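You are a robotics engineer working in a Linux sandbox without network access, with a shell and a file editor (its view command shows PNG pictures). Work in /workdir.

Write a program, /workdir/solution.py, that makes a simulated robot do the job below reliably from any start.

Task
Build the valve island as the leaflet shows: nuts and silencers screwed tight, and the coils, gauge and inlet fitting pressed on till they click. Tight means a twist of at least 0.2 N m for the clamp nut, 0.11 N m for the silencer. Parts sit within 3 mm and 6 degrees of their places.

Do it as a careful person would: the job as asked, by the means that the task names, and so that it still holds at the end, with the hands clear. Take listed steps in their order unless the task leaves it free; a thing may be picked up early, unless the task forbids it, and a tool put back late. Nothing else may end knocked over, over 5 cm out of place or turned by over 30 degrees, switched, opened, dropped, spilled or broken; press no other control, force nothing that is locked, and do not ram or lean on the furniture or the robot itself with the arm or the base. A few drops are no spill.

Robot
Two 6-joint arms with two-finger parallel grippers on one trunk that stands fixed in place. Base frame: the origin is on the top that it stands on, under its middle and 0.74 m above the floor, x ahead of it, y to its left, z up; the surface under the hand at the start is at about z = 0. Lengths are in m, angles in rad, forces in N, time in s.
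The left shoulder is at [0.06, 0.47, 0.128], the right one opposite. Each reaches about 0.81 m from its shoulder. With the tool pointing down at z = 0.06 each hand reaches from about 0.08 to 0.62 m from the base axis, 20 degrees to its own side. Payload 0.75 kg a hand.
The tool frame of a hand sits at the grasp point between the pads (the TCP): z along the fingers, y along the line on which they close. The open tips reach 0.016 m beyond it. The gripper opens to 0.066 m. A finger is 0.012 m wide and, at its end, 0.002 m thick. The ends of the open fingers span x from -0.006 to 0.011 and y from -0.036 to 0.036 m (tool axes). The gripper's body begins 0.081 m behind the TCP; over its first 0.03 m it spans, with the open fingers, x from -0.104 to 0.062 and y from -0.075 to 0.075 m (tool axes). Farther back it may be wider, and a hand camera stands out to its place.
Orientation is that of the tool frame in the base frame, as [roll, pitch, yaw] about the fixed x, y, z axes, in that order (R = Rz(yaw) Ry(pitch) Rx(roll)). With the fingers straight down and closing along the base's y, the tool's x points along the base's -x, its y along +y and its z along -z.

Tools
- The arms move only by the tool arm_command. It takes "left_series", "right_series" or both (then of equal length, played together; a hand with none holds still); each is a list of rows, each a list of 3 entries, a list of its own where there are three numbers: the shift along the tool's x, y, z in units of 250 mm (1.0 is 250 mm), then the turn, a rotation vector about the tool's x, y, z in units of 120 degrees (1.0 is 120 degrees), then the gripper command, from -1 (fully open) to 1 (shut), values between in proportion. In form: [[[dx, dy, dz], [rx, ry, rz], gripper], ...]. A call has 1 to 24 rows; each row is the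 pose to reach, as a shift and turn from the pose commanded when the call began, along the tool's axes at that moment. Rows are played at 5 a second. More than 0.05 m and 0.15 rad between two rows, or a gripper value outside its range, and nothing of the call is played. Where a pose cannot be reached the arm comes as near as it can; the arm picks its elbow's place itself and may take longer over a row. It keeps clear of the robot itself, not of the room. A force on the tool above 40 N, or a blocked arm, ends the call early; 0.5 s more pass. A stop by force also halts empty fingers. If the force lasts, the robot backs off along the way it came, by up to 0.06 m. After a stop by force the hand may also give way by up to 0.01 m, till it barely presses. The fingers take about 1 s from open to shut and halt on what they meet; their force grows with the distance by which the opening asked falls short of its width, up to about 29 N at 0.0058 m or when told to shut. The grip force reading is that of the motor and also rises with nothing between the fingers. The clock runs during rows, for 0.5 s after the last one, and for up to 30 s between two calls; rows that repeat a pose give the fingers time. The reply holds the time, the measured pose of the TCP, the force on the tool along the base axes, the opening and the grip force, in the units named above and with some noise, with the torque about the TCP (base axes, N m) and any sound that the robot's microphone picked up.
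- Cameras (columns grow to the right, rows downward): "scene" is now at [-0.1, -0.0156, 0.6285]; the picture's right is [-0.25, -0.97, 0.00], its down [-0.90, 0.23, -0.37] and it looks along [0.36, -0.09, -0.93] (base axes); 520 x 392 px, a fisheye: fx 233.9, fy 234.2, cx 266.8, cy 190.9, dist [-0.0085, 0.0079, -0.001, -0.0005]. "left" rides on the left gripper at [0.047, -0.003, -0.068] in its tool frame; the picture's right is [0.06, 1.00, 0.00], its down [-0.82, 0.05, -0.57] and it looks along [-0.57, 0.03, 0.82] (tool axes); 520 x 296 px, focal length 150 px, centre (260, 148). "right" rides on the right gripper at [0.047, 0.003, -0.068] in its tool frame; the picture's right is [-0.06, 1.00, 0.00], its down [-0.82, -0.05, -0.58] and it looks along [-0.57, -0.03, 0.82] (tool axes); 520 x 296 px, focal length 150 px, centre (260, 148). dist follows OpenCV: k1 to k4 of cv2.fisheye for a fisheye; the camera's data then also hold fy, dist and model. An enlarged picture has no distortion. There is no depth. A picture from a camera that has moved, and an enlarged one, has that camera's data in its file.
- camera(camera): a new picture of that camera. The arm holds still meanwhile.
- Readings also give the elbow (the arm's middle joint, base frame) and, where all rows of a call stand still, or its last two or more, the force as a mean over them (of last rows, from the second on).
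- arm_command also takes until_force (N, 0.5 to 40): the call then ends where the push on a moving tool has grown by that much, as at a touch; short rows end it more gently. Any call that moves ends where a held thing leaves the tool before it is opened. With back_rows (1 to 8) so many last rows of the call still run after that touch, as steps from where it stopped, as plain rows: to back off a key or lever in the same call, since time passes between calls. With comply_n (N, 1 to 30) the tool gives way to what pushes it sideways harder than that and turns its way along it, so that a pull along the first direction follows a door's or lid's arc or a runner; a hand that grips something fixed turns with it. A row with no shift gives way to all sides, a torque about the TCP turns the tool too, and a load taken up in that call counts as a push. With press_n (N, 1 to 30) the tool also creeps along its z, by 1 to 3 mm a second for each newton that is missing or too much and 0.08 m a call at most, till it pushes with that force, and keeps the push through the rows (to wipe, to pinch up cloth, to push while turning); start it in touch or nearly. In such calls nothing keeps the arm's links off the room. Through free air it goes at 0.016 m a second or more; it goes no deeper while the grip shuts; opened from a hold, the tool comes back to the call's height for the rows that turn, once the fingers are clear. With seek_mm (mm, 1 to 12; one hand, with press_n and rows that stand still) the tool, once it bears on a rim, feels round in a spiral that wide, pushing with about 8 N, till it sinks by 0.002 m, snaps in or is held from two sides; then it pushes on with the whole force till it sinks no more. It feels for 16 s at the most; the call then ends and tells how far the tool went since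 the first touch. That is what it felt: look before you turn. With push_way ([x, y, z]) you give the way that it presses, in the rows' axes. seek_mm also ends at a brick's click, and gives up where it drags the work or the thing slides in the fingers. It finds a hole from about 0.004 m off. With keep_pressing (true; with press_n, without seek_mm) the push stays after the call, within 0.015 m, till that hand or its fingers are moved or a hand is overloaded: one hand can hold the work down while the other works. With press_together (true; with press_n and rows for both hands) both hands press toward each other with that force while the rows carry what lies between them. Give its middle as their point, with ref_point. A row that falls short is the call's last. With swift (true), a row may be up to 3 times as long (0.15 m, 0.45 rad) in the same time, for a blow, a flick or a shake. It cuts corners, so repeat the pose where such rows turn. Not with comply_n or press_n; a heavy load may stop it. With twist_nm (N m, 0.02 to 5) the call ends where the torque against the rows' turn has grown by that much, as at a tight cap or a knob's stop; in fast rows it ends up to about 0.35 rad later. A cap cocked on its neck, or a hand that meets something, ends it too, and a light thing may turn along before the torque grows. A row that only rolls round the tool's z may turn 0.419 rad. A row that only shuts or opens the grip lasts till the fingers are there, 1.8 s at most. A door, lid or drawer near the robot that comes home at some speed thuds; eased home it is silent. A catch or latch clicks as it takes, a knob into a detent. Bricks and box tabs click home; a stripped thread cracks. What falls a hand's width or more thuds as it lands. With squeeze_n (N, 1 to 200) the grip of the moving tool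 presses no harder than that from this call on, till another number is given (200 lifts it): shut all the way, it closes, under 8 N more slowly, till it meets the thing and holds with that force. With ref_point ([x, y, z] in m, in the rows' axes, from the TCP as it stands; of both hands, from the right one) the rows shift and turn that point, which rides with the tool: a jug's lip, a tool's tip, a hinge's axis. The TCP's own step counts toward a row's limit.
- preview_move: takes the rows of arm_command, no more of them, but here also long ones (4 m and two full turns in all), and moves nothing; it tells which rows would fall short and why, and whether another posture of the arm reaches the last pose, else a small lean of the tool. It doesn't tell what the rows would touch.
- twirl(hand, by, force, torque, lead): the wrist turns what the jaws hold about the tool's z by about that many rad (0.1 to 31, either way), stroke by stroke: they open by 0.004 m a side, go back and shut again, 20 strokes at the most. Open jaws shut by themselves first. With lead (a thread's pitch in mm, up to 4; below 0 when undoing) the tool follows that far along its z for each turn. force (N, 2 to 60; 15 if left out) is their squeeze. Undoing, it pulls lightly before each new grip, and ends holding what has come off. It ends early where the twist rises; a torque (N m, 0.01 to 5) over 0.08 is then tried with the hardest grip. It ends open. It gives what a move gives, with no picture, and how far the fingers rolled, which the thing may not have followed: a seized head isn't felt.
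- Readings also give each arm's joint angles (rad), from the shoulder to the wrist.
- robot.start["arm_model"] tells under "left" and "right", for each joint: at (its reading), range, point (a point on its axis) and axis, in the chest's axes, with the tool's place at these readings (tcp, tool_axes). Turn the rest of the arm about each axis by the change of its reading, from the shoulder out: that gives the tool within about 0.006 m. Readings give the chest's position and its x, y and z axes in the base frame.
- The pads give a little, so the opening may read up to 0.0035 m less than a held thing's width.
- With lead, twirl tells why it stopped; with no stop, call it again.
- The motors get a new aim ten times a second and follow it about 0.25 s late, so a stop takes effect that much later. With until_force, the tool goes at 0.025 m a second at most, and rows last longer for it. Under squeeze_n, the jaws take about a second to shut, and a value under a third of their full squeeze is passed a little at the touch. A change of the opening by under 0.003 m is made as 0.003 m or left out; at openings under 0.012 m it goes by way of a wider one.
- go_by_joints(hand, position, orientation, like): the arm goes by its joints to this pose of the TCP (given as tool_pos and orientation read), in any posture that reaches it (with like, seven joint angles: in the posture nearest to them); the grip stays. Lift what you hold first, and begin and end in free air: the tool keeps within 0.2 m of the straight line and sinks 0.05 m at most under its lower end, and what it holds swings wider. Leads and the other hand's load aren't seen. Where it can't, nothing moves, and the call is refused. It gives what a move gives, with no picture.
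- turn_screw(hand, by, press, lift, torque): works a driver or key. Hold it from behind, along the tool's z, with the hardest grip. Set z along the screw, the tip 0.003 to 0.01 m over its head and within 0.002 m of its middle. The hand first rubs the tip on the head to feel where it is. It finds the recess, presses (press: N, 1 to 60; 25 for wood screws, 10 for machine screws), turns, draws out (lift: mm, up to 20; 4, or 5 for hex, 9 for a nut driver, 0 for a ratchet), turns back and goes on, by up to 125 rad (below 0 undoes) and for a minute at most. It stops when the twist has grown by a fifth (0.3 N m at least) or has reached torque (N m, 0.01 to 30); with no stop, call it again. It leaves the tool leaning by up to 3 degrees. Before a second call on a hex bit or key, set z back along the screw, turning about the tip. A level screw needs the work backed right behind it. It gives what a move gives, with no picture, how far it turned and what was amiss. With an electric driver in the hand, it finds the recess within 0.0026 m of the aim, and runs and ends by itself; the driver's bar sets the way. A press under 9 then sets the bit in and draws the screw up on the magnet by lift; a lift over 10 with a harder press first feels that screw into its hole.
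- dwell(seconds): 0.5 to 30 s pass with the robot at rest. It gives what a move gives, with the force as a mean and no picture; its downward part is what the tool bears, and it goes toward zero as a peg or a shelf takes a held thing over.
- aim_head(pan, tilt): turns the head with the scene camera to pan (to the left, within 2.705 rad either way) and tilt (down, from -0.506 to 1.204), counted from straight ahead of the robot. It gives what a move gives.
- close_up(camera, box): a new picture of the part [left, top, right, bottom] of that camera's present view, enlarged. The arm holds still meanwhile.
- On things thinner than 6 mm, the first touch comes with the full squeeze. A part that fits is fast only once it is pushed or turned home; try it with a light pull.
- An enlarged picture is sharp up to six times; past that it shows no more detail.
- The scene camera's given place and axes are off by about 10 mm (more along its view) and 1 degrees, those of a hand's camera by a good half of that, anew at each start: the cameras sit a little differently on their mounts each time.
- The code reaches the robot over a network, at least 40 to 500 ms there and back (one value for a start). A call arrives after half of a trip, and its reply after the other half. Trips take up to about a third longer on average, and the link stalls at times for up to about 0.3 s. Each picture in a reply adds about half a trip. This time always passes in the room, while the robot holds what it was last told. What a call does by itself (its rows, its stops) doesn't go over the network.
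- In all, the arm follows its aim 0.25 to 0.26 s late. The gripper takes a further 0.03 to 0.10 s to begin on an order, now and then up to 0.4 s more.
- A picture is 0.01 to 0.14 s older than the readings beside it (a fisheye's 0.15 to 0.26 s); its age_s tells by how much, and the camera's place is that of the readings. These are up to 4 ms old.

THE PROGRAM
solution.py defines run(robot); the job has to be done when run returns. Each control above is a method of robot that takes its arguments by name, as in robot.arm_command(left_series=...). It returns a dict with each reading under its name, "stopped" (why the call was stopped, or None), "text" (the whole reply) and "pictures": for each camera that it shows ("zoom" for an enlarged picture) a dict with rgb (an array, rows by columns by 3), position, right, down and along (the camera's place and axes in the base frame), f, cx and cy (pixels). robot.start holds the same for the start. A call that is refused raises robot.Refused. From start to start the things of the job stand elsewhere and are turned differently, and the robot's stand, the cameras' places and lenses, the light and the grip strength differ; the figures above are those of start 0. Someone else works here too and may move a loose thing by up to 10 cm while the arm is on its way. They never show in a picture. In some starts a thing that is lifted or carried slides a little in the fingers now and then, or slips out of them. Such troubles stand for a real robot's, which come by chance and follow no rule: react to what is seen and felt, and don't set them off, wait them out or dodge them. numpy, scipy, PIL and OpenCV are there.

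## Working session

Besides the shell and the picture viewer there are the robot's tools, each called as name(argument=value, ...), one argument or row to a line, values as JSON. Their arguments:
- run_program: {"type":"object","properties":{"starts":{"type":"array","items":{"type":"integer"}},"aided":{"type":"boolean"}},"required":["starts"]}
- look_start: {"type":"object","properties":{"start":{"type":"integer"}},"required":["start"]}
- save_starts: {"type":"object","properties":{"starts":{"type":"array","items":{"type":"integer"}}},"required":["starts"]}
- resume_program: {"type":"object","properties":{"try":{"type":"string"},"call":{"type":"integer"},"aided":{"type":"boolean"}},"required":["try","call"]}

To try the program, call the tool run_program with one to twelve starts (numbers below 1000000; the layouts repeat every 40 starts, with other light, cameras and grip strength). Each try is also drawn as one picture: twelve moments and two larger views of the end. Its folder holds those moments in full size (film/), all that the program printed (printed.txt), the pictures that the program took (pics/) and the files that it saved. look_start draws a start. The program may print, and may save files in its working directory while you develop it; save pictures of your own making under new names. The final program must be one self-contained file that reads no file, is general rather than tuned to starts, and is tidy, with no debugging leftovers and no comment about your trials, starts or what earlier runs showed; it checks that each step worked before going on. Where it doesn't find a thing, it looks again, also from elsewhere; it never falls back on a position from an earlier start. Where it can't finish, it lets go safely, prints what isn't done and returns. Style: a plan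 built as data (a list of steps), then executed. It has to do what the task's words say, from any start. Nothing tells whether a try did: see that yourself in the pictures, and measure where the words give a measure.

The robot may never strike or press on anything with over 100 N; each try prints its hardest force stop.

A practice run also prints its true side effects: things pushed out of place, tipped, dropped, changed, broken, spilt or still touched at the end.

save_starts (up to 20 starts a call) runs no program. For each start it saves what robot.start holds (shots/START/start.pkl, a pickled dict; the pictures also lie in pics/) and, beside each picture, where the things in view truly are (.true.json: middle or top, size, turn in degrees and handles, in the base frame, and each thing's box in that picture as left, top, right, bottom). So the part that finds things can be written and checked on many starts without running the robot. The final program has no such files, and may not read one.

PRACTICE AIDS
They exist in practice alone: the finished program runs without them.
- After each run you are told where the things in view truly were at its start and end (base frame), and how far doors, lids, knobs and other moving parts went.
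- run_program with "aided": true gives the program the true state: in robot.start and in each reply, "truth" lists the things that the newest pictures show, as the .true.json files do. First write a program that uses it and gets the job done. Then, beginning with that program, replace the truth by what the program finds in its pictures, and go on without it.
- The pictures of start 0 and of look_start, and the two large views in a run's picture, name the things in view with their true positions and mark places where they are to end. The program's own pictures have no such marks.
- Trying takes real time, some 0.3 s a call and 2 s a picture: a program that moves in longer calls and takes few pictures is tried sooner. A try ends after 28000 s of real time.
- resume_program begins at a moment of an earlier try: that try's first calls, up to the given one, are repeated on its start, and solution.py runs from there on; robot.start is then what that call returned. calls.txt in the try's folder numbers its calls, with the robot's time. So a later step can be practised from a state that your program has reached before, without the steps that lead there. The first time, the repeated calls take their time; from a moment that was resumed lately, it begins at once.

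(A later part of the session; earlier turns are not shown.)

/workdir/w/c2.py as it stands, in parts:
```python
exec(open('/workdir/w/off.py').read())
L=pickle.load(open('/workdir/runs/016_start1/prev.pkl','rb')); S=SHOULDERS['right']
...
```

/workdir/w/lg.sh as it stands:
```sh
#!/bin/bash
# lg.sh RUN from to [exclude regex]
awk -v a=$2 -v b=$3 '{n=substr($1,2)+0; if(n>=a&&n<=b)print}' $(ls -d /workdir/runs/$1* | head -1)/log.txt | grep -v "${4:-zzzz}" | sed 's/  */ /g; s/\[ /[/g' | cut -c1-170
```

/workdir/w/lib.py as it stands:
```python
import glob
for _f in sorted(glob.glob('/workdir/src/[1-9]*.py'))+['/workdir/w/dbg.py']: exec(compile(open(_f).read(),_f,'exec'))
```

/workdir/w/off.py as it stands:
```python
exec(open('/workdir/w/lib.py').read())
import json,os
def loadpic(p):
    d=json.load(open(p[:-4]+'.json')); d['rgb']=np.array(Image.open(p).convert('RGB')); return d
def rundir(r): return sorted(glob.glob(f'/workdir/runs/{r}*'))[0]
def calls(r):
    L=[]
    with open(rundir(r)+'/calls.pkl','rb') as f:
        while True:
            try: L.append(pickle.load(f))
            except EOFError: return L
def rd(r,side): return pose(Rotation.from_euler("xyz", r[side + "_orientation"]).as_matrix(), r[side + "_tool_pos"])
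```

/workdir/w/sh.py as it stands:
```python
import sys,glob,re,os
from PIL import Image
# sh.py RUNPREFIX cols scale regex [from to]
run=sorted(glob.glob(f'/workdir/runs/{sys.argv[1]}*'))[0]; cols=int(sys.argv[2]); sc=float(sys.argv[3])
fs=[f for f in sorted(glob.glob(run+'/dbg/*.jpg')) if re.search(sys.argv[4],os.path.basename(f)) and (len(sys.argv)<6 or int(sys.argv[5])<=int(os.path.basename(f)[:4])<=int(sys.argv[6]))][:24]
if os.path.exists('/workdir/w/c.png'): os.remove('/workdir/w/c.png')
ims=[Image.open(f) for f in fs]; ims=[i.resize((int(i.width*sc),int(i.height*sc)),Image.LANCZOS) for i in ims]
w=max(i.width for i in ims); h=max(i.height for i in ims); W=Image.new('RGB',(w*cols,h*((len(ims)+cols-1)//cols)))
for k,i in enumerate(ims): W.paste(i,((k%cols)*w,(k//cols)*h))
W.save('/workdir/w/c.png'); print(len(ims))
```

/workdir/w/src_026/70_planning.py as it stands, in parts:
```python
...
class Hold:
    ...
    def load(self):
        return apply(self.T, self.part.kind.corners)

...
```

View /workdir/w/c.png

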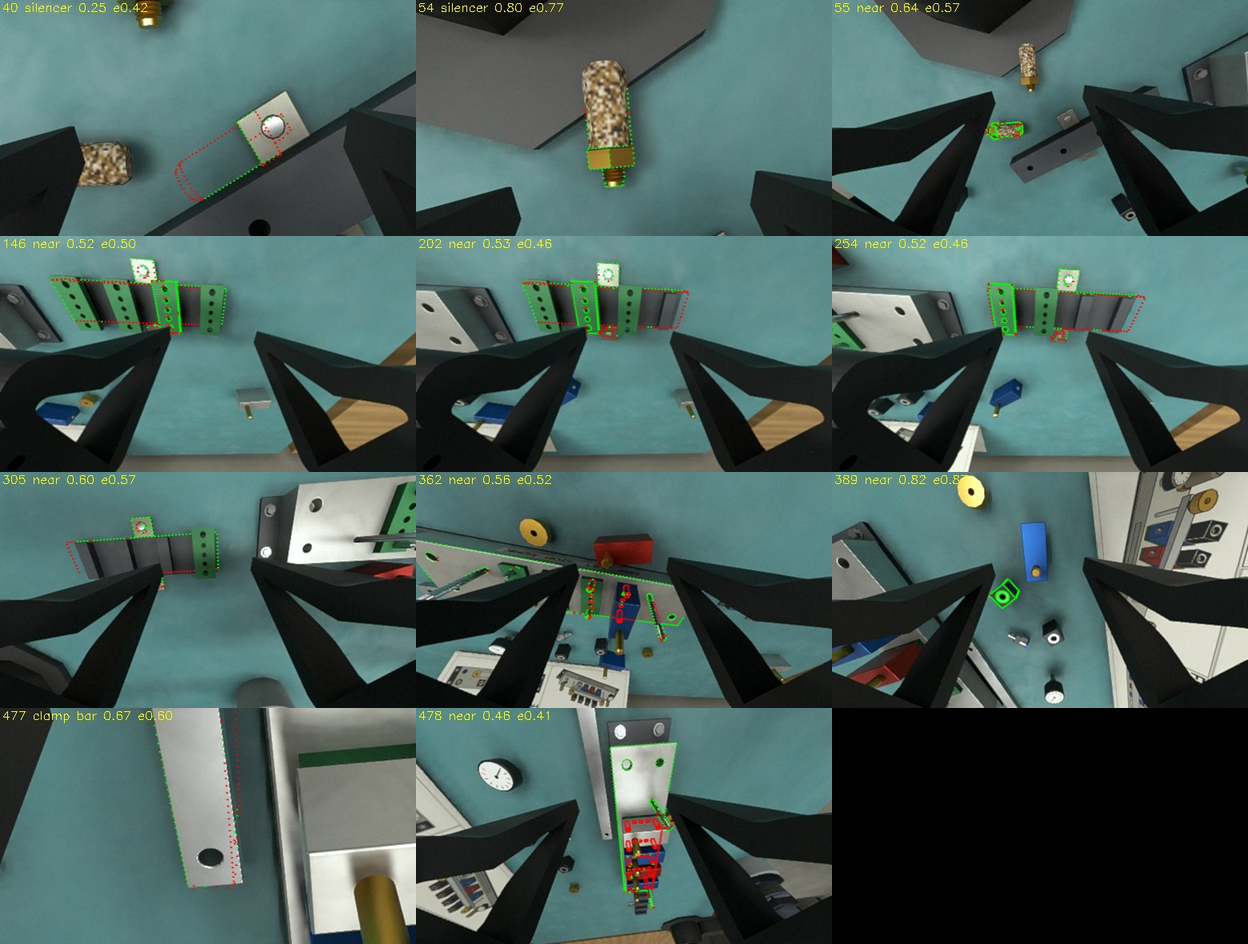

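```bash
cd /workdir; export OMP_NUM_THREADS=1 OPENBLAS_NUM_THREADS=1; w/lg.sh 026_start10 1100 1250 'island\|>' | head -40;  ls runs/026_start10/dbg | awk -F_ '$1>=1024 && $1<=1130' | tr '\n' ' '; python3 w/sh.py 026_start10 3 0.8 'inspect|fitting' 1024 1060
```

```text
[1105 2138s] part inlet fitting 0.57 [12.16 12.19 -8.25] low 0.94
[1105 2138s] SETBACK no hand can bring the inlet fitting to its place
[1110 2154s] SETBACK no hand can bring the inlet fitting to its place
[1121 2159s] survey [] missing ['inlet fitting'] strays [[0.307, -0.016, 0.0], [0.305, -0.061, 0.0]]
[1144 2227s] SETBACK no hand can bring the inlet fitting to its place
[1155 2234s] survey [] missing ['inlet fitting'] strays [[0.307, -0.018, 0.0], [0.305, -0.061, 0.0]]
[1179 2304s] SETBACK no hand can bring the inlet fitting to its place
[1190 2311s] survey [] missing ['inlet fitting'] strays [[0.307, -0.016, 0.0], [0.305, -0.061, 0.0]]
[1213 2372s] SETBACK no hand can bring the inlet fitting to its place
[1224 2378s] survey [] missing ['inlet fitting'] strays [[0.307, -0.018, 0.0], [0.305, -0.061, 0.0]]
[1248 2444s] SETBACK no hand can bring the inlet fitting to its place
[1248 2444s] FAILED 19 inlet fitting
[1249 2449s] saved real 2009 cpu 289
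[1249 2449s] END
1024_222_survey.jpg 1027_223_inspect.jpg 1029_224_inspect.jpg 1031_225_inspect.jpg 1034_226_inspect.jpg 1037_227_inspect.jpg 1041_228_inspect.jpg 1043_229_inspect.jpg 1046_230_inspect.jpg 1057_231_survey.jpg 1060_232_inspect.jpg 1063_233_inspect.jpg 1065_234_inspect.jpg 1070_235_inspect.jpg 1073_236_inspect.jpg 1077_237_inspect.jpg 1079_238_inspect.jpg 1082_239_inspect.jpg 1093_240_survey.jpg 1096_241_inspect.jpg 1098_242_inspect.jpg 1100_243_inspect.jpg 1105_244_inlet_fitting.jpg 1110_245_inspect.jpg 1121_246_survey.jpg 1124_247_inspect.jpg 1127_248_inspect.jpg 1130_249_inspect.jpg 9
```

View /workdir/w/c.png

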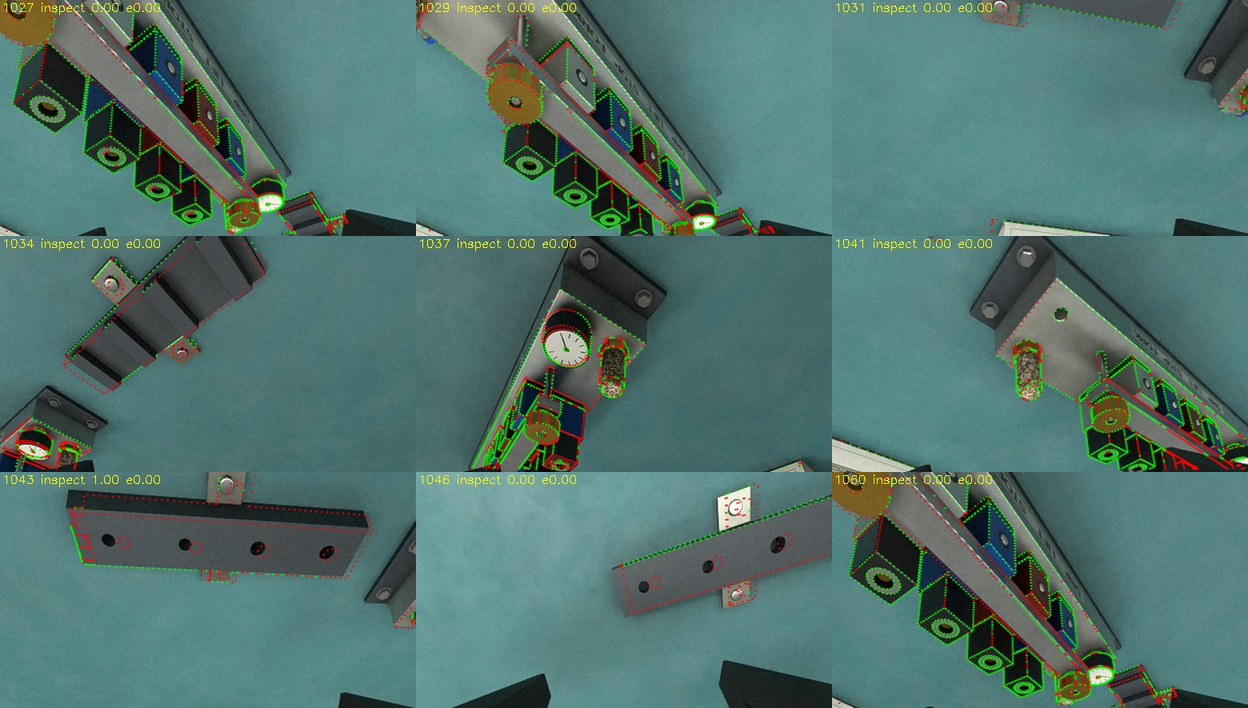

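```bash
cd /workdir; X='island\|held\|settled\|off \['; for a in "026_start4 40 45" "026_start6 460 470" "026_start8 957 964" "026_start9 830 840" "026_start12 126 133" "026_start10 56 63"; do echo "== $a"; w/lg.sh $a "$X" | cut -c1-150 | tail -9; done; echo; echo == 6bar;  w/lg.sh 026_start6 528 545 "$X"
```

```text
== 026_start4 40 45
[41 122s] part silencer 0.76 [-3.28 -7.4 -1.03] low -0.89
[42 122s] neighbours 1 0.79 670.84 [-3.62 -7.41 2.61] [0.27 -1.95 -0.28]
[42 122s] hop silencer right cost 14.0 legs 2 slant 60.0 checked 25 [185.75 -307.5 10.73 -97.93 27.09 -66.93] -> [311.65 139.45 24.04 0. 0. 0.13]
[44 130s] at grasp [0.26 0.46 -3.6 -0.26 -0.14 -0.35] [2. 0.6 13.3]
[44 130s] SETBACK the fingers did not get down beside the silencer
[45 132s] hop silencer right cost 18.76 legs 3 slant 90.0 checked 48 [185.75 -307.5 10.73 -97.93 27.09 -66.93] -> [78.12 -160.57 9.53 -93.34 0.72 -46.
== 026_start6 460 470
[464 873s] hop silver valve left cost 5.63 legs 1 slant 15.0 checked 30 [170.41 356.84 0.25 -0.17 -0.52 53.38] -> [301.72 -62.44 38.1 -0. -0. -90.45]
[465 875s] > arm_command {} left hand out of reach, approached as far as the arm can: row 4 (row 4: the arm would meet the robot's body; short by 0.01
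[466 876s] > arm_command {} left hand out of reach, approached as far as the arm can: row 1 (row 1: the arm would meet the robot's body; short by 0.00
[467 877s] > arm_command {} left hand out of reach, approached as far as the arm can: row 1 (row 1: the arm would meet the robot's body; short by 0.00
[467 877s] at grasp [12.37 1.26 -43.64 -0.43 0.01 0.11] [-0.1 -1.5 2. ]
[468 878s] > arm_command {} left hand out of reach, approached as far as the arm can: row 2 (row 2: the arm would meet the robot's body; short by 0.00
[468 878s] at grasp [12.5 1.14 -43.5 -0.43 0.01 0.11] [0. 0.2 1.6]
[468 878s] SETBACK the fingers did not get down beside the silver valve
[469 880s] hop silver valve left cost 6.84 legs 1 slant 15.0 checked 41 [170.41 356.84 0.25 -0.17 -0.52 53.38] -> [301.72 -62.44 38.1 -0. -0. -90.45]
== 026_start8 957 964
[958 1778s] hop inlet fitting right cost 13.23 legs 2 slant 60.0 checked 495 [141.7 -54.38 7.36 -93.59 -1. -47.66] -> [100. -50. -0. 0. 0. 58.78]
[960 1789s] part inlet fitting 0.7 [0.51 -2.05 -2.26] low -2.25
[960 1789s] hop inlet fitting right cost 13.31 legs 2 slant 60.0 checked 277 [141.61 -56.06 7.2 -92.47 4.65 -46.19] -> [100. -50. -0. 0. 0. 63.37]
[963 1799s] at grasp [3.6 -1. -1.49 -0.1 0.63 -0.64] [1.3 7.4 13.9]
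[963 1799s] SETBACK the fingers did not get down beside the inlet fitting
[964 1801s] hop inlet fitting left cost 13.64 legs 2 slant 60.0 checked 343 [141.61 -56.06 7.2 -92.47 4.65 -46.19] -> [100. -50. -0. 0. 0. 93.37]
== 026_start9 830 840
[834 1529s] > arm_command {} right hand out of reach, approached as far as the arm can: row 2 (row 2: the arm would meet the robot's body; short by 0.
[835 1530s] > arm_command {} right hand out of reach, approached as far as the arm can: row 1 (row 1: the arm would meet the robot's body; short by 0.
[835 1530s] at grasp [1.62 -0.15 -23.99 0.07 0.44 0.37] [0.5 -0.2 1.8]
[836 1531s] > arm_command {} right hand out of reach, approached as far as the arm can: row 2 (row 2: the arm would meet the robot's body; short by 0.
[836 1531s] at grasp [1.72 -0.13 -23.89 0.07 0.44 0.37] [-0.1 -0.9 1.7]
[836 1531s] SETBACK the fingers did not get down beside the coil
[837 1533s] hop coil right cost 8.22 legs 1 slant 0.0 checked 17 [80.52 -327.28 0.11 -0.33 -0.26 7.51] -> [265.58 -159.91 70.08 0. 0. -0.3 ]
[839 1535s] part coil 0.0 [0. 0. 0.] low 0.0
[839 1535s] SETBACK the coil is not where it was
== 026_start12 126 133
[129 307s] part silencer 0.81 [0.34 -1.38 -2.39] low -1.87
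[130 307s] neighbours 4 0.7 611.72 [-4.46 -0.53 1.29] [-0.25 0.52 -0.66]
[130 307s] hop silencer right cost 10.11 legs 2 slant 60.0 checked 15 [372.08 -241.02 10.22 -40.73 -87.2 53.01] -> [319.98 -193.02 23.81 0. 0. 14.25]
[132 315s] at grasp [-3.55 2.17 -4.16 -0.13 -0.54 -0.16] [-11.5 -7.3 21.2]
[132 315s] SETBACK the fingers did not get down beside the silencer
[133 318s] hop silencer right cost 14.05 legs 2 slant 60.0 checked 16 [372.08 -241.02 10.22 -40.73 -87.2 53.01] -> [319.98 -193.02 23.81 0. 0. -0.75]
== 026_start10 56 63
[58 151s] part silencer 0.79 [-1.27 -2.39 0.16] low -0.05
[58 151s] hop silencer right cost 13.2 legs 2 slant 45.0 checked 11 [111.98 -293.22 10.03 -79.95 85.24 -112.15] -> [319.88 40.23 23.89 -0. -0. -134.54
[59 155s] > arm_command {} right hand out of reach, approached as far as the arm can: row 7 (row 7: the arm would meet the robot's body; short by 0.01
[61 159s] > arm_command {} right hand out of reach, approached as far as the arm can: row 2 (row 2: the arm would meet the robot's body; short by 0.00
[61 159s] at grasp [-18.09 3.33 -14.88 -0.53 -0.37 0.31] [3. -0.1 6.9]
[62 160s] > arm_command {} right hand out of reach, approached as far as the arm can: row 2 (row 2: the arm would meet the robot's body; short by 0.00
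[62 160s] at grasp [-18.15 3.39 -14.82 -0.5 -0.38 0.39] [2.4 0.6 5.6]
[62 160s] SETBACK the fingers did not get down beside the silencer
[63 162s] hop silencer right cost 16.45 legs 2 slant 60.0 checked 38 [111.98 -293.22 10.03 -79.95 85.24 -112.15] -> [319.88 40.23 23.89 0. 0. 0.46]

== 6bar
[528 992s] seated silver valve 0.76 [-0.01 -0.18 -0.29 -0.33 -0.56 -0.06] [0.76 0.76 0.75 0.52]
[528 992s] RESULT silver valve [-0.28 -0.02 -0.29 -0.33 -0.56 -0.06] TRUE [300 -60 66] y-91 t0
[528 992s] saved real 816 cpu 86
[528 992s] STEP 10 clamp bar
[532 1004s] SETBACK no hand can bring the clamp bar to its place
[534 1007s] SETBACK no hand can bring the clamp bar to its place
[534 1007s] hop clamp bar left cost 2.68 legs 1 slant 0.0 checked 55 [376.88 34.13 1.9 -0.08 -1.95 107.13] -> [288.19 -2.33 70.1 0. 0. 89.55]
[540 1018s] eyelet [107. 108. 108. 229. 230. 229. 93. 79. 79.] [-17. -10. -10. -3. -3. -3. 6. 13. 13.]
[540 1018s] part clamp bar 0.92 [0.44 0.14 -0.37] low 0.8
[541 1018s] neighbours 1 0.3 496.21 [-0.33 -1.61 -2.01] [0.46 -0.07 -0.05]
[541 1018s] hop clamp bar left cost 2.42 legs 1 slant 0.0 checked 14 [377.25 34.19 0.73 0.04 -0.66 106.6 ] -> [288.19 -2.33 70.1 -0. -0. -90.45]
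[544 1026s] at grasp [-2.75 0.86 -1.63 -0.21 -0.11 -0.01] [1.3 -0.6 6.7]
[545 1027s] at grasp [-0.78 0.63 -1.35 0.1 -0.26 -0.85] [8.2 -10.2 5.4]
```

```bash
cd /workdir; echo == 9; w/lg.sh 026_start9 540 590 'settled\|off \[\|eyelet' | cut -c1-140; grep RESULT runs/026_start9/log.txt | grep 'nut\|bar' | sed 's/  */ /g'; echo == 17; w/lg.sh 026_start17 1095 1140 'settled\|island\|lowered' | cut -c1-140
```

```text
== 9
[541 1005s] at grasp [-0.58 0.6 -2.39 -0.08 -0.05 0.13] [-0.1 -0.5 8.3]
[542 1006s] at grasp [0.49 0.44 -2.28 -0.07 0.55 -0.17] [3.3 3.3 9.7]
[543 1007s] gripped 17.5 18.0 31.5
[549 1020s] held 0.84 [0.15 0.23 -2.22] [0.27 1.49 0.21]
[549 1020s] island 1 0.72 803.7 [-0.49 -0.49 -0.02] [0.04 -0.34 0. ]
[553 1025s] held 0.82 [-0.31 -0.38 2.07] [0.14 -1.09 -0.29]
[553 1025s] island 1 0.73 996.81 [-0.57 -0.63 -0.49] [0.37 -0.3 -0.02]
[557 1032s] lowered 0.57 [-1.28 0.37 24.65 -0. 0.19 0.17] [1.5 0.8 1.2]
[558 1033s] lowered 0.67 [-0.23 0.64 22.49 -0.11 0.29 -0.04] [1.5 1.3 -0.3]
[559 1034s] lowered 1.01 [0.03 1.13 20.55 -0.1 -0.06 -0.14] [-0.6 -1.7 -1.4]
[560 1036s] lowered 2.0 [-0.22 0.86 19.27 -0.1 0.11 0. ] [1.5 1.4 0.8]
[561 1037s] lowered 1.14 [-0.59 1.12 16.13 0.04 -0.05 0.21] [1.7 1. 0.7]
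[562 1038s] lowered 2.58 [-0.61 1.17 14.33 0.1 0.06 0.18] [-0.2 -0.8 -0.7]
[563 1040s] lowered 3.17 [-0.31 1.31 10.54 0.11 0.19 0.42] [0.9 0.8 0.4]
[564 1041s] lowered 4.95 [-0.48 1.33 7.94 0.12 0.18 0.39] [-1.4 -0.9 12.1]
[565 1042s] lowered 2.33 [-0.48 1.33 7.94 0.12 0.18 0.39] [0.1 1.5 8.7]
[567 1042s] held 0.8 [-7.1 0.13 -0.62] [-0.19 0.93 -0.01]
[567 1042s] island 1 0.7 955.8 [-0.14 -0.22 -0.24] [-0.29 0.13 0.02]
[567 1042s] SETBACK the clamp bar does not go down to its seat
[568 1047s] hop clamp bar right cost 0.33 legs 1 slant 0.83 checked 5 [343.89 -42.26 0.24 -0.31 -0.17 98.64] -> [236.89 -99.76 70.08 0. 0. 8
[572 1056s] held 0.79 [3.57 0.01 2.05] [0.12 0.15 0.13]
[572 1056s] island 1 0.78 701.74 [-0.45 -0.01 1.41] [0.27 -0.11 0.26]
[579 1066s] held 0.79 [1.2 0.02 -0.03] [0.42 -0.35 -0.04]
[579 1066s] island 1 0.74 689.34 [-0.49 -0.08 0.66] [0.19 -0.25 0.22]
[581 1070s] lowered 0.54 [1.4 -1.11 27.94 -0.22 0.11 -0.09] [0.3 1.9 -0.3]
[582 1071s] lowered 0.75 [1.49 -0.98 25.66 -0.11 0.12 -0.12] [-1. -1.9 -1.7]
[583 1072s] lowered 1.56 [0.63 -0.3 24. 0.05 0.31 -0.13] [0.1 -0.4 -0.1]
[584 1073s] lowered 3.02 [0.83 -0.36 22.98 -0.07 0.24 -0.09] [0.8 1.6 0.3]
[585 1075s] lowered 3.71 [0.81 -0.47 21.18 -0.07 0.25 -0.11] [0.1 1.3 7.1]
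[586 1082s] > arm_command {'press_n': 8, 'seek_mm': 4} the right tool went since the first touch: [0.0002, -0.0035, -0.0162] | stopped in ro
[587 1083s] > arm_command {'until_force': 1} stopped in row 2 (right hand): the force on the tool changed by as much as was asked
[587 1083s] pushed 1 [-0.4, -1.7, 0.1] [236.53 -99.4 97.11]
[587 1083s] FELT [-2.41 -0.42 5.22 -0.11 -0.5 -0.12]
[588 1085s] lowered -2.38 [-0.01 0.1 0.63 -0.02 -0.25 -0.15] [1.2 2.3 1. ]
[589 1086s] lowered -0.29 [0.06 0.07 -1.87 -0.03 -0.24 -0.18] [1.3 0.6 9.6]
[590 1087s] lowered 1.82 [0.16 0.07 -1.97 -0.03 -0.24 -0.18] [0.4 0.5 12. ]
[596 1093s] RESULT clamp bar [ 0.07 -0.14 -0.97 -0.23 -0.71 0.07] TRUE [ 235 -100 75] y-90 t0
[658 1221s] RESULT clamp nut [ 0.49 0.23 0.23 -0.35 0.09 -13.73] TRUE [236 -8 88] y-135 t0
[710 1320s] RESULT clamp nut [ 0. 0.18 5.41 -0.37 -0.13 9.66] TRUE [ 236 -192 92] y160 t0
[743 1375s] RESULT clamp nut [ 0.68 -0.18 -0.05 0.04 0.62 4.05] TRUE [236 -8 87] y93 t0
== 17
[1095 2032s] held 0.73 [0.09 0.22 -0.84] [-0.11 -0.91 19.87]
[1096 2032s] off [0.2 -0. 0.29 -0.96 -0.1 -20.84]
[1097 2036s] > arm_command {'until_force': 20} stopped in row 5 (right hand): the force on the tool changed by as much as was asked
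[1097 2036s] pushed 20 [-1.3, -2.8, 2.1] [297.44 -183.21 48.67]
[1098 2038s] > arm_command {'until_force': 27} stopped in row 4 (right hand): the force on the tool changed by as much as was asked
[1098 2038s] pushed 27 [-1.1, -2.0, 1.6] [297.47 -183.33 48.71]
[1099 2040s] pulled 4.44 [-0.4 1.7 -4.7]
[1105 2050s] > arm_command {'until_force': 20} heard: snap | stopped in row 4 (right hand): the force on the tool changed by as much as was 
[1105 2050s] pushed 20 [-2.3, -2.9, -0.9] [294.41 -186.63 70.5 ]
[1109 2053s] seated inlet fitting 0.76 [0.19 0.11 1.02 0.04 -0.4 -23.66] [0.72 0.74 0.76 0.72 0.75 0.76 0.54 0.59 0.67 0.34 0.51 0.49]
[1109 2053s] RESULT inlet fitting [0.08 0.12 1.02 0.04 -0.4 -23.66] TRUE [281 -188 37] y68 t0
[1109 2053s] SETBACK the inlet fitting does not sit at its place
[1110 2057s] hop inlet fitting right cost 0.78 legs 1 slant 0.0 checked 104 [298. -186.15 22.26 0.04 -0.4 -23.58] -> [297.81 -186.26 21.24 0
[1114 2067s] seated inlet fitting 0.78 [-0.26 -0.23 1.84 0.39 0.42 -21.16] [0.7 0.74 0.77 0.71 0.75 0.78 0.69 0.74 0.77 0.3 0.34 0.33]
[1114 2067s] hop inlet fitting right cost 0.79 legs 1 slant 0.0 checked 48 [297.55 -186.5 23.08 0.39 0.42 -21.08] -> [297.81 -186.26 21.24 0
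[1117 2075s] at grasp [0.63 0.56 1.34 -0.18 0.09 -0.28] [-0.2 0.3 2.8]
[1118 2076s] gripped 12.8 14.0 33.7
[1119 2076s] held 0.79 [-0.57 -0.04 2.17] [-0.41 1.05 -0.73]
[1122 2080s] held 0.85 [-0.15 0.18 0.33] [-0.12 0.65 7.01]
[1123 2080s] off [-0.3 -0.09 -0.32 -1.14 0.08 -6.96]
[1124 2083s] > arm_command {'until_force': 20} stopped in row 4 (right hand): the force on the tool changed by as much as was asked
[1124 2083s] pushed 20 [1.2, 0.4, -2.3] [296.67 -187.34 57.24]
[1125 2085s] > arm_command {'until_force': 27} stopped in row 4 (right hand): the force on the tool changed by as much as was asked
[1125 2085s] pushed 27 [1.4, 0.4, -3.3] [296.6 -187.36 57.18]
[1126 2086s] > arm_command {} heard: pop
[1126 2086s] pulled 4.72 [0.9 1.1 -5.4]
[1132 2097s] > arm_command {'until_force': 20} heard: snap | stopped in row 5 (right hand): the force on the tool changed by as much as was 
[1132 2097s] pushed 20 [-2.7, -3.5, -0.8] [295.23 -182.86 70.54]
[1136 2101s] seated inlet fitting 0.78 [-0.33 0.01 0.39 0.07 0.18 -4.98] [0.78 0.71 0.78 0.78 0.72 0.77 0.77 0.71 0.77 0.34 0.3 0.33]
[1136 2101s] RESULT inlet fitting [-0.28 -0.01 0.39 0.07 0.18 -4.98] TRUE [281 -188 37] y83 t0
[1136 2101s] saved real 1679 cpu 141
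[1137 2106s] END
```

```bash
cd /workdir; w/lg.sh 026_start9 660 745 'settled\|off \[\|eyelet\|island\|lowered' | cut -c1-150 | sed 's/stopped in row/sir/; s/arm_command//' | head -75; python3 w/sh.py 026_start9 3 0.8 'seated' 590 750
```

```text
[660 1226s] part clamp nut 0.86 [-1.23 -3.23 0.79] low 0.87
[661 1226s] neighbours 2 0.45 984.62 [-2.64 -2.88 2.57] [-0.92 -0.48 -0.77]
[661 1226s] hop clamp nut right cost 0.26 legs 1 slant 0.0 checked 2 [303.17 -289.34 0.04 0.25 -0.13 6.98] -> [236.42 -191.75 80.08 0. 0. 149.7 ]
[664 1233s] at grasp [0.77 0.39 0.57 -0.2 0.1 -0.06] [1.1 0.5 2.5]
[665 1234s] gripped 23.3 25.1 32.0
[668 1242s] held 0.88 [-1.04 0.24 -0.89] [0.09 0.06 1.47]
[671 1246s] held 0.87 [-0.02 0. 0.01] [-0.03 0.13 0.51]
[676 1252s] held 0.84 [0.01 -0.04 -0.01] [0.06 -0. -0.38]
[677 1266s] >  {'press_n': 8, 'seek_mm': 4} the right tool went since the first touch: [-0.0113, 0.0031, -0.009] | sir 2 (right 
[678 1267s] >  {'until_force': 1} sir 3 (right hand): the force on the tool changed by as much as was asked
[678 1267s] pushed 1 [0.2, 2.4, 1.7] [224.86 -190.33 104.65]
[678 1267s] FELT [11.51 3.99 4.95 0.21 0.3 0.43]
[680 1270s] held 0.9 [-0.72 -0.06 -1.04] [0.08 15.63 4.11]
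[683 1276s] held 0.91 [0.04 0.04 -0.06] [0.26 0.19 0.99]
[690 1285s] held 0.91 [-0.03 0.01 0. ] [0.03 0.01 0.01]
[691 1291s] >  {'press_n': 8, 'seek_mm': 4} the right tool went since the first touch: [0.0015, 0.0007, -0.0074] | sir 2 (right 
[692 1292s] >  {'until_force': 1} sir 4 (right hand): the force on the tool changed by as much as was asked
[692 1292s] pushed 1 [-0.1, -0.3, -1.9] [240.73 -193.26 104.41]
[692 1292s] FELT [-0.43 -1.61 5.53 0.48 -0.63 0.51]
[694 1298s] turned 4.85 [1.03 1.19 18.19] j6 2.66 lag 31.2 tq -0.14 [2.0, 6.0, -0.8] 23.0
[695 1300s] pulled -0.02 [1.3 5. -23.7]
[700 1308s] back 4.85 [-1.75 -1.18 19.04] j6 -2.7 lag -3.94 tq -0.03 [-2.1, 1.9, -0.7] 23.8
[701 1311s] >  {'twist_nm': 0.2} sir 9 (right hand): the torque grew by the amount asked
[701 1311s] turned 7.38 [1.7 0.91 17.7 ] j6 -0.17 lag 0.0 tq 0.22 [-0.1, -0.6, 1.7] 23.5
[702 1312s] tighten 0 [1.7 0.91 17.7 ] j6 -0.17 lag 35.0 tq -0.09 [0.5, 0.2, 0.0] 23.3
[703 1313s] tighten 0 [1.7 0.91 17.7 ] j6 -0.16 lag 53.58 tq -0.2 [1.2, 0.9, -0.8] 23.3
[704 1314s] tighten 0 [1.68 0.9 17.58] j6 -0.13 lag 62.78 tq -0.34 [0.4, 0.8, 0.2] 23.3
[705 1315s] tighten 0 [1.79 0.99 17.47] j6 -0.11 lag 77.26 tq -0.43 [0.9, 0.5, 0.2] 23.3
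[706 1316s] tighten 0 [1.9 0.98 17.47] j6 -0.09 lag 86.75 tq -0.47 [0.8, -0.6, 0.4] 23.3
[708 1319s] >  {} sir 5 (right hand): the force on the tool passed its limit at 54 N (the readings are from after the stop)
[710 1320s] seated clamp nut 0.84 [0.02 0.13 5.41 -0.37 0.32 129.66] [0.81 0.82 0.83 0.82 0.84 0.84 0.84 0.84 0.84 0.81 0.84 0.81]
[710 1320s] RESULT clamp nut [0. 0.18 5.41 -0.37 -0.13 9.66] TRUE [236 -192 92] y160 t0
[710 1320s] saved real 1044 cpu 84
[710 1320s] STEP 13 clamp nut
[710 1320s] hop clamp nut left cost 0.24 legs 1 slant 0.0 checked 2 [237.37 -7.76 80.08 -0. -0. -90.3 ] -> [237.37 -7.76 80.08 0. 0. 29.7 ]
[714 1331s] seated clamp nut 0.92 [-0.04 -0.2 1.84 0.33 -0.27 -14.89] [0.85 0.92 0.92 0.84 0.92 0.92 0.87 0.92 0.92 0.53 0.52 0.52]
[714 1331s] hop clamp nut left cost 0.29 legs 1 slant 0.0 checked 2 [237.17 -7.71 81.92 0.05 -0.49 -105.19] -> [237.37 -7.76 80.08 0. 0. 29.7 ]
[717 1339s] at grasp [0.23 0.83 -2.09 -0.22 0.05 0.21] [0.8 -1.5 2.3]
[718 1340s] at grasp [-0.06 -0.38 -0.88 -0.11 0.17 0.21] [0.4 -1.7 2.5]
[719 1341s] gripped 25.0 25.1 31.9
[720 1343s] turned 2.27 [0.06 -0.86 22.71] j6 2.7 lag 10.38 tq -0.0 [1.4, -1.4, 5.4] 25.0
[724 1349s] back 2.27 [-0.01 1.27 20.15] j6 -2.69 lag 0.57 tq 0.04 [-2.2, 6.2, 0.1] 24.5
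[725 1353s] turned 7.65 [-2.31 1.28 19.13] j6 2.68 lag 19.09 tq -0.14 [-1.4, 1.2, 5.1] 23.3
[729 1359s] back 7.65 [-0.1 1.37 19.24] j6 -2.7 lag -0.27 tq -0.02 [-0.1, 0.8, -0.4] 23.8
[730 1361s] >  {'twist_nm': 0.2} sir 3 (left hand): the torque grew by the amount asked
[730 1361s] turned 8.55 [1.59 0.66 19.07] j6 -1.8 lag 0.0 tq -0.0 [-2.0, 1.5, 0.0] 23.3
[731 1362s] tighten 0 [1.59 0.66 19.07] j6 -1.8 lag 31.05 tq -0.18 [-2.9, 7.7, -0.4] 23.3
[732 1363s] tighten 0 [1.59 0.56 19.07] j6 -1.77 lag 39.34 tq -0.25 [2.6, -6.1, 4.6] 23.3
[733 1364s] tighten 0 [1.69 0.55 19.08] j6 -1.73 lag 40.31 tq -0.25 [2.3, -6.8, 4.4] 23.3
[734 1365s] tighten 0 [1.68 0.45 19.08] j6 -1.7 lag 44.75 tq -0.31 [0.2, 0.4, -0.3] 23.3
[735 1366s] tighten 0 [1.68 0.45 19.08] j6 -1.67 lag 41.2 tq -0.32 [-1.3, 3.1, -0.4] 23.3
[736 1367s] tighten 0 [1.78 0.36 19.08] j6 -1.64 lag 47.35 tq -0.33 [-1.4, 1.6, -0.4] 23.3
[737 1368s] tighten 0 [1.78 0.25 19.08] j6 -1.6 lag 43.88 tq -0.3 [1.1, -4.1, 0.3] 23.3
[738 1370s] tighten 0 [1.78 0.25 19.08] j6 -1.57 lag 50.21 tq -0.34 [-1.0, 0.9, -0.4] 23.3
[739 1371s] tighten 0 [1.88 0.16 19.08] j6 -1.54 lag 54.32 tq -0.37 [-1.2, 0.8, -0.3] 23.3
[743 1375s] seated clamp nut 0.91 [0.6 -0.18 -0.05 0.53 0.46 94.05] [0.9 0.91 0.85 0.9 0.91 0.84 0.52 0.52 0.5 0.51 0.51 0.49]
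[743 1375s] RESULT clamp nut [0.68 -0.18 -0.05 0.04 0.62 4.05] TRUE [236 -8 87] y93 t0
[743 1375s] saved real 1100 cpu 86
[743 1375s] STEP 14 coil
[743 1375s] hop coil right cost 0.15 legs 1 slant 0.0 checked 2 [400.36 -62.9 0.19 0.75 0.27 4.01] -> [266.2 -39.91 70.08 0. 0. -0.3 ]
5
```

View /workdir/w/c.png

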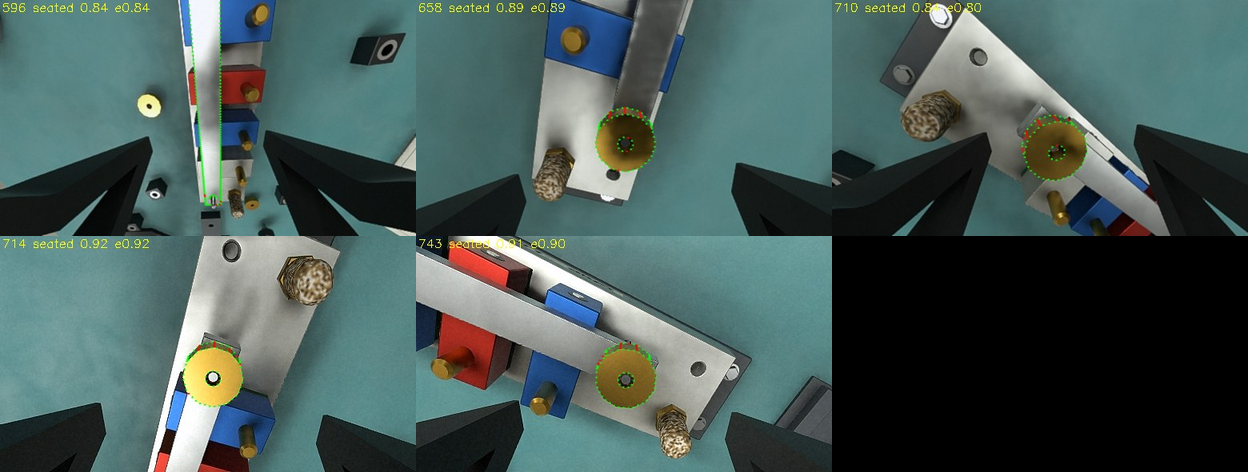

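```bash
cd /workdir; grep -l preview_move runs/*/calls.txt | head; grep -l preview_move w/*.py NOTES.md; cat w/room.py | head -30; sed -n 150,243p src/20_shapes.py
```

```text
runs/016_start1/calls.txt
runs/019_start1/calls.txt
w/tr.py
w/x6.py
exec(open('/workdir/w/rw.py').read())
def at(run,n):
    d=rundir(run); st=max((int(f[:-4]) for f in os.listdir(d+'/st') if int(f[:-4])<=n)); w=mk(run,f'{d}/st/{st}.pkl')
    for c in calls(run)[:n]: w.link.readings.update(c[2])
    for a in w.arms: a.read=a.reading()
    return w
def rooms(run,n,side):
    w=at(run,n); a=w.arms[side=='right']; T=a.tool; S=Surroundings(w.bench)
    print(run,n,'tool',T[:3,3]/MM,'z',T[:3,2],'x',T[:3,0],'q',a.joints,'F',a.force,'open',a.opening/MM)
    print('  own',own_room(a.read)/MM,'palm',S.palm_room(T)/MM,'arm',S.arm_room(a,T)/MM)
    names=['manifold','holder','rack','robot','leaflet']+['stray']*len(w.bench.strays)+[p.kind.name for p in w.bench.loose]+['I:'+p.kind.name for p in w.bench.installed]
    for nm,(s,U) in zip(names,w.bench.members()):
        if not len(s.cloud): continue
        P=apply(inv(T)@U,s.cloud); f=distance_to(finger_solids(a.opening),P); p=distance_to(PALM_SOLIDS,P)
        if min(f.min(),p.min())<.02: print('   ',nm,'finger',round(f.min()/MM,1),P[f.argmin()]/MM,'palm',round(p.min()/MM,1),P[p.argmin()]/MM)
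    print('   lowest per piece',[round(apply(T,c)[:,2].min()/MM,1) for c in hand_pieces(a.opening)])
if __name__=='__main__' and len(sys.argv)>1:
    for k in range(1,len(sys.argv),3): rooms(sys.argv[k],int(sys.argv[k+1]),sys.argv[k+2])

    def outline(self, eye, up):
        """Edges that face the eye: point, direction, outward direction (zero inside the outline), weight, paint."""
        e = self.edge
        sight = unit(eye - e[:, :3])
        a, b = (sight * e[:, 6:9]).sum(1), (sight * e[:, 9:12]).sum(1)
        fold = 1 - (e[:, 6:9] * e[:, 9:12]).sum(1)
        border = np.minimum(a, b) < 0.06
        weight = e[:, 12] * np.where(border | (fold < 1e-3), 1, 0.6 * fold)
        weight *= np.where(mirrors_bench(e[:, 13], np.maximum(e[:, 6:9] @ up, e[:, 9:12] @ up)), 0.4, 1)
        rows = np.c_[e[:, :6], (e[:, 6:9] + e[:, 9:12]) * (border & (fold > 1e-3))[:, None], weight, e[:, 13]]
        blocks = [rows[(np.maximum(a, b) > 0.06) & (weight > 0)]]
        r = self.rod
        height = ((eye - r[:, :3]) * r[:, 3:6]).sum(1, keepdims=True)
        across = eye - r[:, :3] - height * r[:, 3:6]
        cos = (r[:, 6:7] + r[:, 7:8] * height) / (np.linalg.norm(across, axis=1, keepdims=True) + 1e-9)
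        across = unit(across)
        for side in (-1, 1):
            out = cos * across + side * np.sqrt(np.clip(1 - cos ** 2, 0, 1)) * np.cross(r[:, 3:6], across)
            rows = np.c_[r[:, :3] + out * r[:, 6:7], unit(r[:, 3:6] + out * r[:, 7:8]), out, r[:, 8:]]
            blocks.append(rows[np.abs(cos[:, 0]) < 0.7])
        return np.vstack(blocks)

    def surface(self, eye, up):
        """Skin that faces the eye: point, apparent area, paint."""
        facing = (unit(eye - self.skin[:, :3]) * self.skin[:, 3:6]).sum(1)
        area = self.skin[:, 6] * facing * np.where(mirrors_bench(self.skin[:, 7], self.skin[:, 3:6] @ up), 0.1, 1)
        return np.c_[self.skin[:, :3], area, self.skin[:, 7]][facing > 0.15]


def mirrors_bench(paint, rise):
    """Bare metal that does not face upward takes on the colour of the bench."""
    return (paint == STEEL) & (rise < 0.45)


def moved_solids(solids, T):
    normals = solids[..., :3] @ T[:3, :3].T
    return np.concatenate([normals, (solids[..., 3] + normals @ T[:3, 3])[..., None]], -1)


def hidden(solids, eye, points, grow=-0.15 * MM):
    """Which points have one of the solids between them and the eye."""
    if not len(solids) or not len(points):
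        return np.zeros(len(points), bool)
    normals = solids[..., :3].transpose(1, 0, 2).astype(np.float32)
    room = (solids[..., 3].T + grow - normals @ eye).astype(np.float32)[..., None]
    rate = normals @ (points - eye).T.astype(np.float32)
    t = room / np.where(rate == 0, 1e-12, rate)
    return (np.where(rate < 0, t, 0).max(0).clip(0) < np.where(rate >= 0, t, 1).min(0).clip(None, 1)).any(0)


def distance_to(solids, points):
    """How far each point is outside the nearest solid (at least); negative inside."""
    return (solids[..., :3] @ points.T - solids[..., 3:]).max(1).min(0, initial=1.0)


def mirrored(corners):
    return [np.array(corners, float) * (1, side, 1) for side in (-1, 1)]


def cuboid(xs, ys, zs):
    return np.array(list(itertools.product(xs, ys, zs)), float)


FINGER = np.array([(-1.5, 0, 15.6), (9, 0, 15.6), (-1.5, 2.3, 15.6), (9, 2.3, 15.6), (-28, 6, -50), (31, 6, -50),
                   (-28, 29, -50), (23, 29, -50), (-28, 6, -80), (31, 6, -80), (-28, 29, -80), (23, 29, -80)])
PALM = [cuboid((-25, 28), (-76, 76), (-104, -78)), cuboid((-35, 35), (-35, 35), (-230, -100)),
        cuboid((25, 64), (-12, 12), (-95, -70)), cuboid((-104, -30), (-24, 24), (-145, -100))]
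FINGER_SHAPES = [Shape().hull(corners) for corners in mirrored(FINGER)]
PALM_SOLIDS = np.concatenate([Shape().hull(corners).solid for corners in PALM])


def finger_solids(opening):
    return np.concatenate([moved_solids(f.solid, shift(y=side * opening / 2)) for f, side in zip(FINGER_SHAPES, (-1, 1))])


def hand_pieces(opening):
    return [corners * MM for corners in mirrored(FINGER + EY * opening / 2 / MM) + PALM]


def hand_corners(opening):
    return np.vstack(hand_pieces(opening))


def finger_edges(opening):
    """The three edges of each fingertip that its own camera sees well."""
    shape, n = Shape(1.5), unit(EX - EZ)
    for side in (-1, 1):
        y, flip = opening / 2 / MM, np.array([1, side, 1])
        for a, b in (((8.6, y, 15.3), (-1, y, 15.3)), ((-1, y, 15.3), (-21.2, y + 5.6, -40)),
                     ((8.6, y + 2.1, 15.3), (15.8, y + 17.2, -20))):
            shape.line(a * flip, b * flip, n, n, BLACK)
    return shape
```

```bash
cd /workdir; export OMP_NUM_THREADS=1 OPENBLAS_NUM_THREADS=1; cat w/x6.py | head -40; cat > w/f2.py <<'E'
exec(open('/workdir/w/off.py').read())
C=[c for c in calls('019_start1') if c[0]=='preview_move']; print(len(C))
seen=set()
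for c in C:
    t=re.sub(r'[-\d.]+','#',c[2]['text'])
    if t not in seen: seen.add(t); print(c[2].keys(), c[2]['text'][:600]); print('--')
E
python3 w/f2.py | head -60
```

```text
def run(robot):
  try:
    w=DEV.load(robot,'/workdir/runs/015_start1/st/114.pkl'); DEV.n=104
    arm=w.arms[0]; arm.grip=0.0; arm.resume()
    def tq(): r=w.link.readings; return -float(np.dot(r["left_wrist_torque"], arm.read[:3, 2]))
    for k in range(36):
        r=arm.play([arm.aim@spin(0.02 if k<12 else 0.06)]*2)
        DEV.say('t',k,'j6 %.3f'%arm.joints[5],'lag',(arm.joints_of(arm.aim)-arm.joints)[5]*1e3,'tq',tq(),arm.opening/MM,r.get('heard'),r['left_gripper_force'])
        if k in(0,12,24,35): DEV.snap('t',arm.look(ball(apply(arm.tool,EZ*0.02),0.025)))
    arm.set_grip(0.03); arm.line(shift(z=0.07)@arm.tool,0.3,free=False); w.park(arm)
    arm=w.arms[1]; arm.resume(); arm.run([arm.solve(pose(pointing_down(0),(0.3,-0.4,0.2)))],hold=2); rng=np.random.default_rng(0); out=[]
    while len(out)<420:
        if len(out)<300: r=rng.uniform(.11,.24); a=rng.uniform(-1.5,2.0); p=arm.shoulder*(1,1,0)+(r*np.cos(a),r*np.sin(a),0)
        else: r=rng.uniform(.07,.17); a=rng.uniform(-1.7,1.2); p=np.array([r*np.cos(a),r*np.sin(a),0])
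        p[2]=rng.choice([.02,.02,.08,.14]); T=pose(pointing_down(rng.uniform(-np.pi,np.pi),rng.choice([0,0,.25,.5,.75]))@rot(EZ*rng.choice([0,1,2,3])*np.pi/2),p)
        q=inverse(arm.shoulder,T)
        if np.isnan(q).any() or (np.minimum(q-JOINT_LOW,JOINT_HIGH-q)<.03).any() or abs(q[3])>1.5: continue
        arm.grip=rng.choice([.066,.03]); q0=arm.joints
        rows=[forward(arm.shoulder,q0+(q-q0)*t) for t in(.5,)]+[shift(z=.05)@T,T]
        try: rep=robot.preview_move(**arm.rows(rows)); out.append((T,arm.grip,rep['text']))
        except robot.Refused as e: out.append((T,arm.grip,'REFUSED '+str(e)))
    DEV.keep('prev',out)
  except Exception: DEV.say(traceback.format_exc())
0
```

```bash
cd /workdir; export OMP_NUM_THREADS=1 OPENBLAS_NUM_THREADS=1; ls runs/*/prev*.pkl; cat > w/f2.py <<'E'
exec(open('/workdir/w/off.py').read())
for f in glob.glob('/workdir/runs/*/prev*.pkl'):
  P=pickle.load(open(f,'rb')); print(f,len(P))
  seen=set()
  for T,g,text in P:
    t=re.sub(r'[-\d.]+','#',text)
    if t not in seen and len(seen)<7: seen.add(t); print(text[:420]); print('--')
E
python3 w/f2.py | head -60; sed -n 60,129p src/10_geometry.py
```

```text
runs/016_start1/prev.pkl
/workdir/runs/016_start1/prev.pkl 420
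every row is in reach
--
right hand would fall short: row 2, 3 (row 2: joint 6 at its end (1 is at the shoulder); short by 0.007 m and 0.454 rad; another posture of the arm reaches the last pose)
--
right hand would fall short: row 2, 3 (row 2: joint 6 at its end (1 is at the shoulder); short by 0.038 m and 1.309 rad; no clear posture reaches the last pose from here; it does with the tool turned by [-0.227, 0.105, -0.052] rad about the base axes)
--
right hand would fall short: row 2, 3 (row 2: the arm would meet the robot's body; short by 0.032 m and 0.14 rad; no clear posture reaches the last pose from here)
--
right hand would fall short: row 3 (row 3: the arm would meet the robot's body; short by 0.03 m and 0.0 rad; no clear posture reaches the last pose from here)
--
right hand would fall short: row 2, 3 (row 2: the arm would meet the robot's body; short by 0.008 m and 0.332 rad; no clear posture reaches the last pose from here; it does with the tool turned by [0.07, 0.262, 0.0] rad about the base axes)
--
right hand would fall short: row 3 (row 3: the arm would meet the robot's body; short by 0.042 m and 0.0 rad; no clear posture reaches the last pose from here; it does with the tool turned by [-0.436, 0.297, 0.0] rad about the base axes)
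--

def unit(v):
    return v / (np.linalg.norm(v, axis=-1, keepdims=True) + 1e-12)


def norm(v):
    return float(np.linalg.norm(v))


def wrap(angle, period=2 * np.pi):
    return (angle + period / 2) % period - period / 2


def gap(A, B):
    """Distance and angle between two poses."""
    return norm(A[:3, 3] - B[:3, 3]), norm(rotvec(A[:3, :3].T @ B[:3, :3]))


def swing(a, b):
    """The smallest rotation that takes direction a to direction b."""
    axis = np.cross(a, b)
    return rot(unit(axis) * np.arctan2(norm(axis), np.dot(a, b)))


def pointing_down(yaw, lean=0.0):
    """Tool axes with the fingers down, leaning forward along the yaw by the given angle."""
    return rot(EZ * yaw) @ rot(-EY * lean) @ np.diag([-1.0, 1.0, -1.0])


# ---------------------------------------------------------------- arm kinematics

UPPER, ELBOW_SET, FORE, HAND = 0.30594, 0.1974, 0.3, 0.1997
JOINT_LOW = np.array([-3.054, -1.815, 0.035, -3.054, -1.833, -3.054])
JOINT_HIGH = np.array([3.054, 1.222, 3.107, 3.054, 2.199, 3.054])
TOOL_AXES = np.array([[0.0, 0, 1], [0, 1, 0], [-1, 0, 0]])


def forward(shoulder, q, full=False):
    """Tool pose for joint angles; with full also the Jacobian, the elbow and the wrist."""
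    R1 = rot(EZ * q[0])
    R3 = R1 @ rot(EY * (q[1] + q[2] - np.pi / 2))
    R4 = R3 @ rot(EX * q[3])
    R5 = R4 @ rot(EY * q[4])
    elbow = shoulder + R1 @ [UPPER * np.sin(q[1] + ELBOW_SET), 0, UPPER * np.cos(q[1] + ELBOW_SET)]
    wrist = elbow + FORE * R3[:, 0]
    T = pose(R5 @ rot(EX * q[5]) @ TOOL_AXES, wrist + HAND * R5[:, 0])
    if not full:
        return T
    axes = np.array([EZ, R1[:, 1], R1[:, 1], R3[:, 0], R4[:, 1], R5[:, 0]])
    levers = T[:3, 3] - np.array([shoulder, shoulder, elbow, wrist, wrist, wrist])
    return T, np.vstack([np.cross(axes, levers).T, axes.T]), elbow, wrist


def inverse(shoulder, T):
    """Elbow-up joint angles for one tool pose or a stack of them; NaN where out of reach."""
    T = np.asarray(T)
    w = T[..., :3, 3] - HAND * T[..., :3, 2] - shoulder
    q1, r, h = np.arctan2(w[..., 1], w[..., 0]), np.hypot(w[..., 0], w[..., 1]), w[..., 2]
    d = np.hypot(r, h)
    with np.errstate(invalid="ignore"):
        lean = np.arctan2(r, h) - np.arccos((UPPER ** 2 + d ** 2 - FORE ** 2) / (2 * UPPER * d))
    pitch = np.arctan2(UPPER * np.cos(lean) - h, r - UPPER * np.sin(lean))
    c1, s1, c, s = np.cos(q1), np.sin(q1), np.cos(pitch), np.sin(pitch)
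    R3t = np.stack([np.stack([c1 * c, s1 * c, -s], -1), np.stack([-s1, c1, 0 * c1], -1),
                    np.stack([c1 * s, s1 * s, c], -1)], -2)
    W = R3t @ T[..., :3, :3] @ TOOL_AXES.T
    q2 = lean - ELBOW_SET
    return np.stack([q1, q2, pitch + np.pi / 2 - q2, np.arctan2(W[..., 1, 0], -W[..., 2, 0]),
                     np.arccos(np.clip(W[..., 0, 0], -1, 1)), np.arctan2(W[..., 0, 1], W[..., 0, 2])], -1)
```

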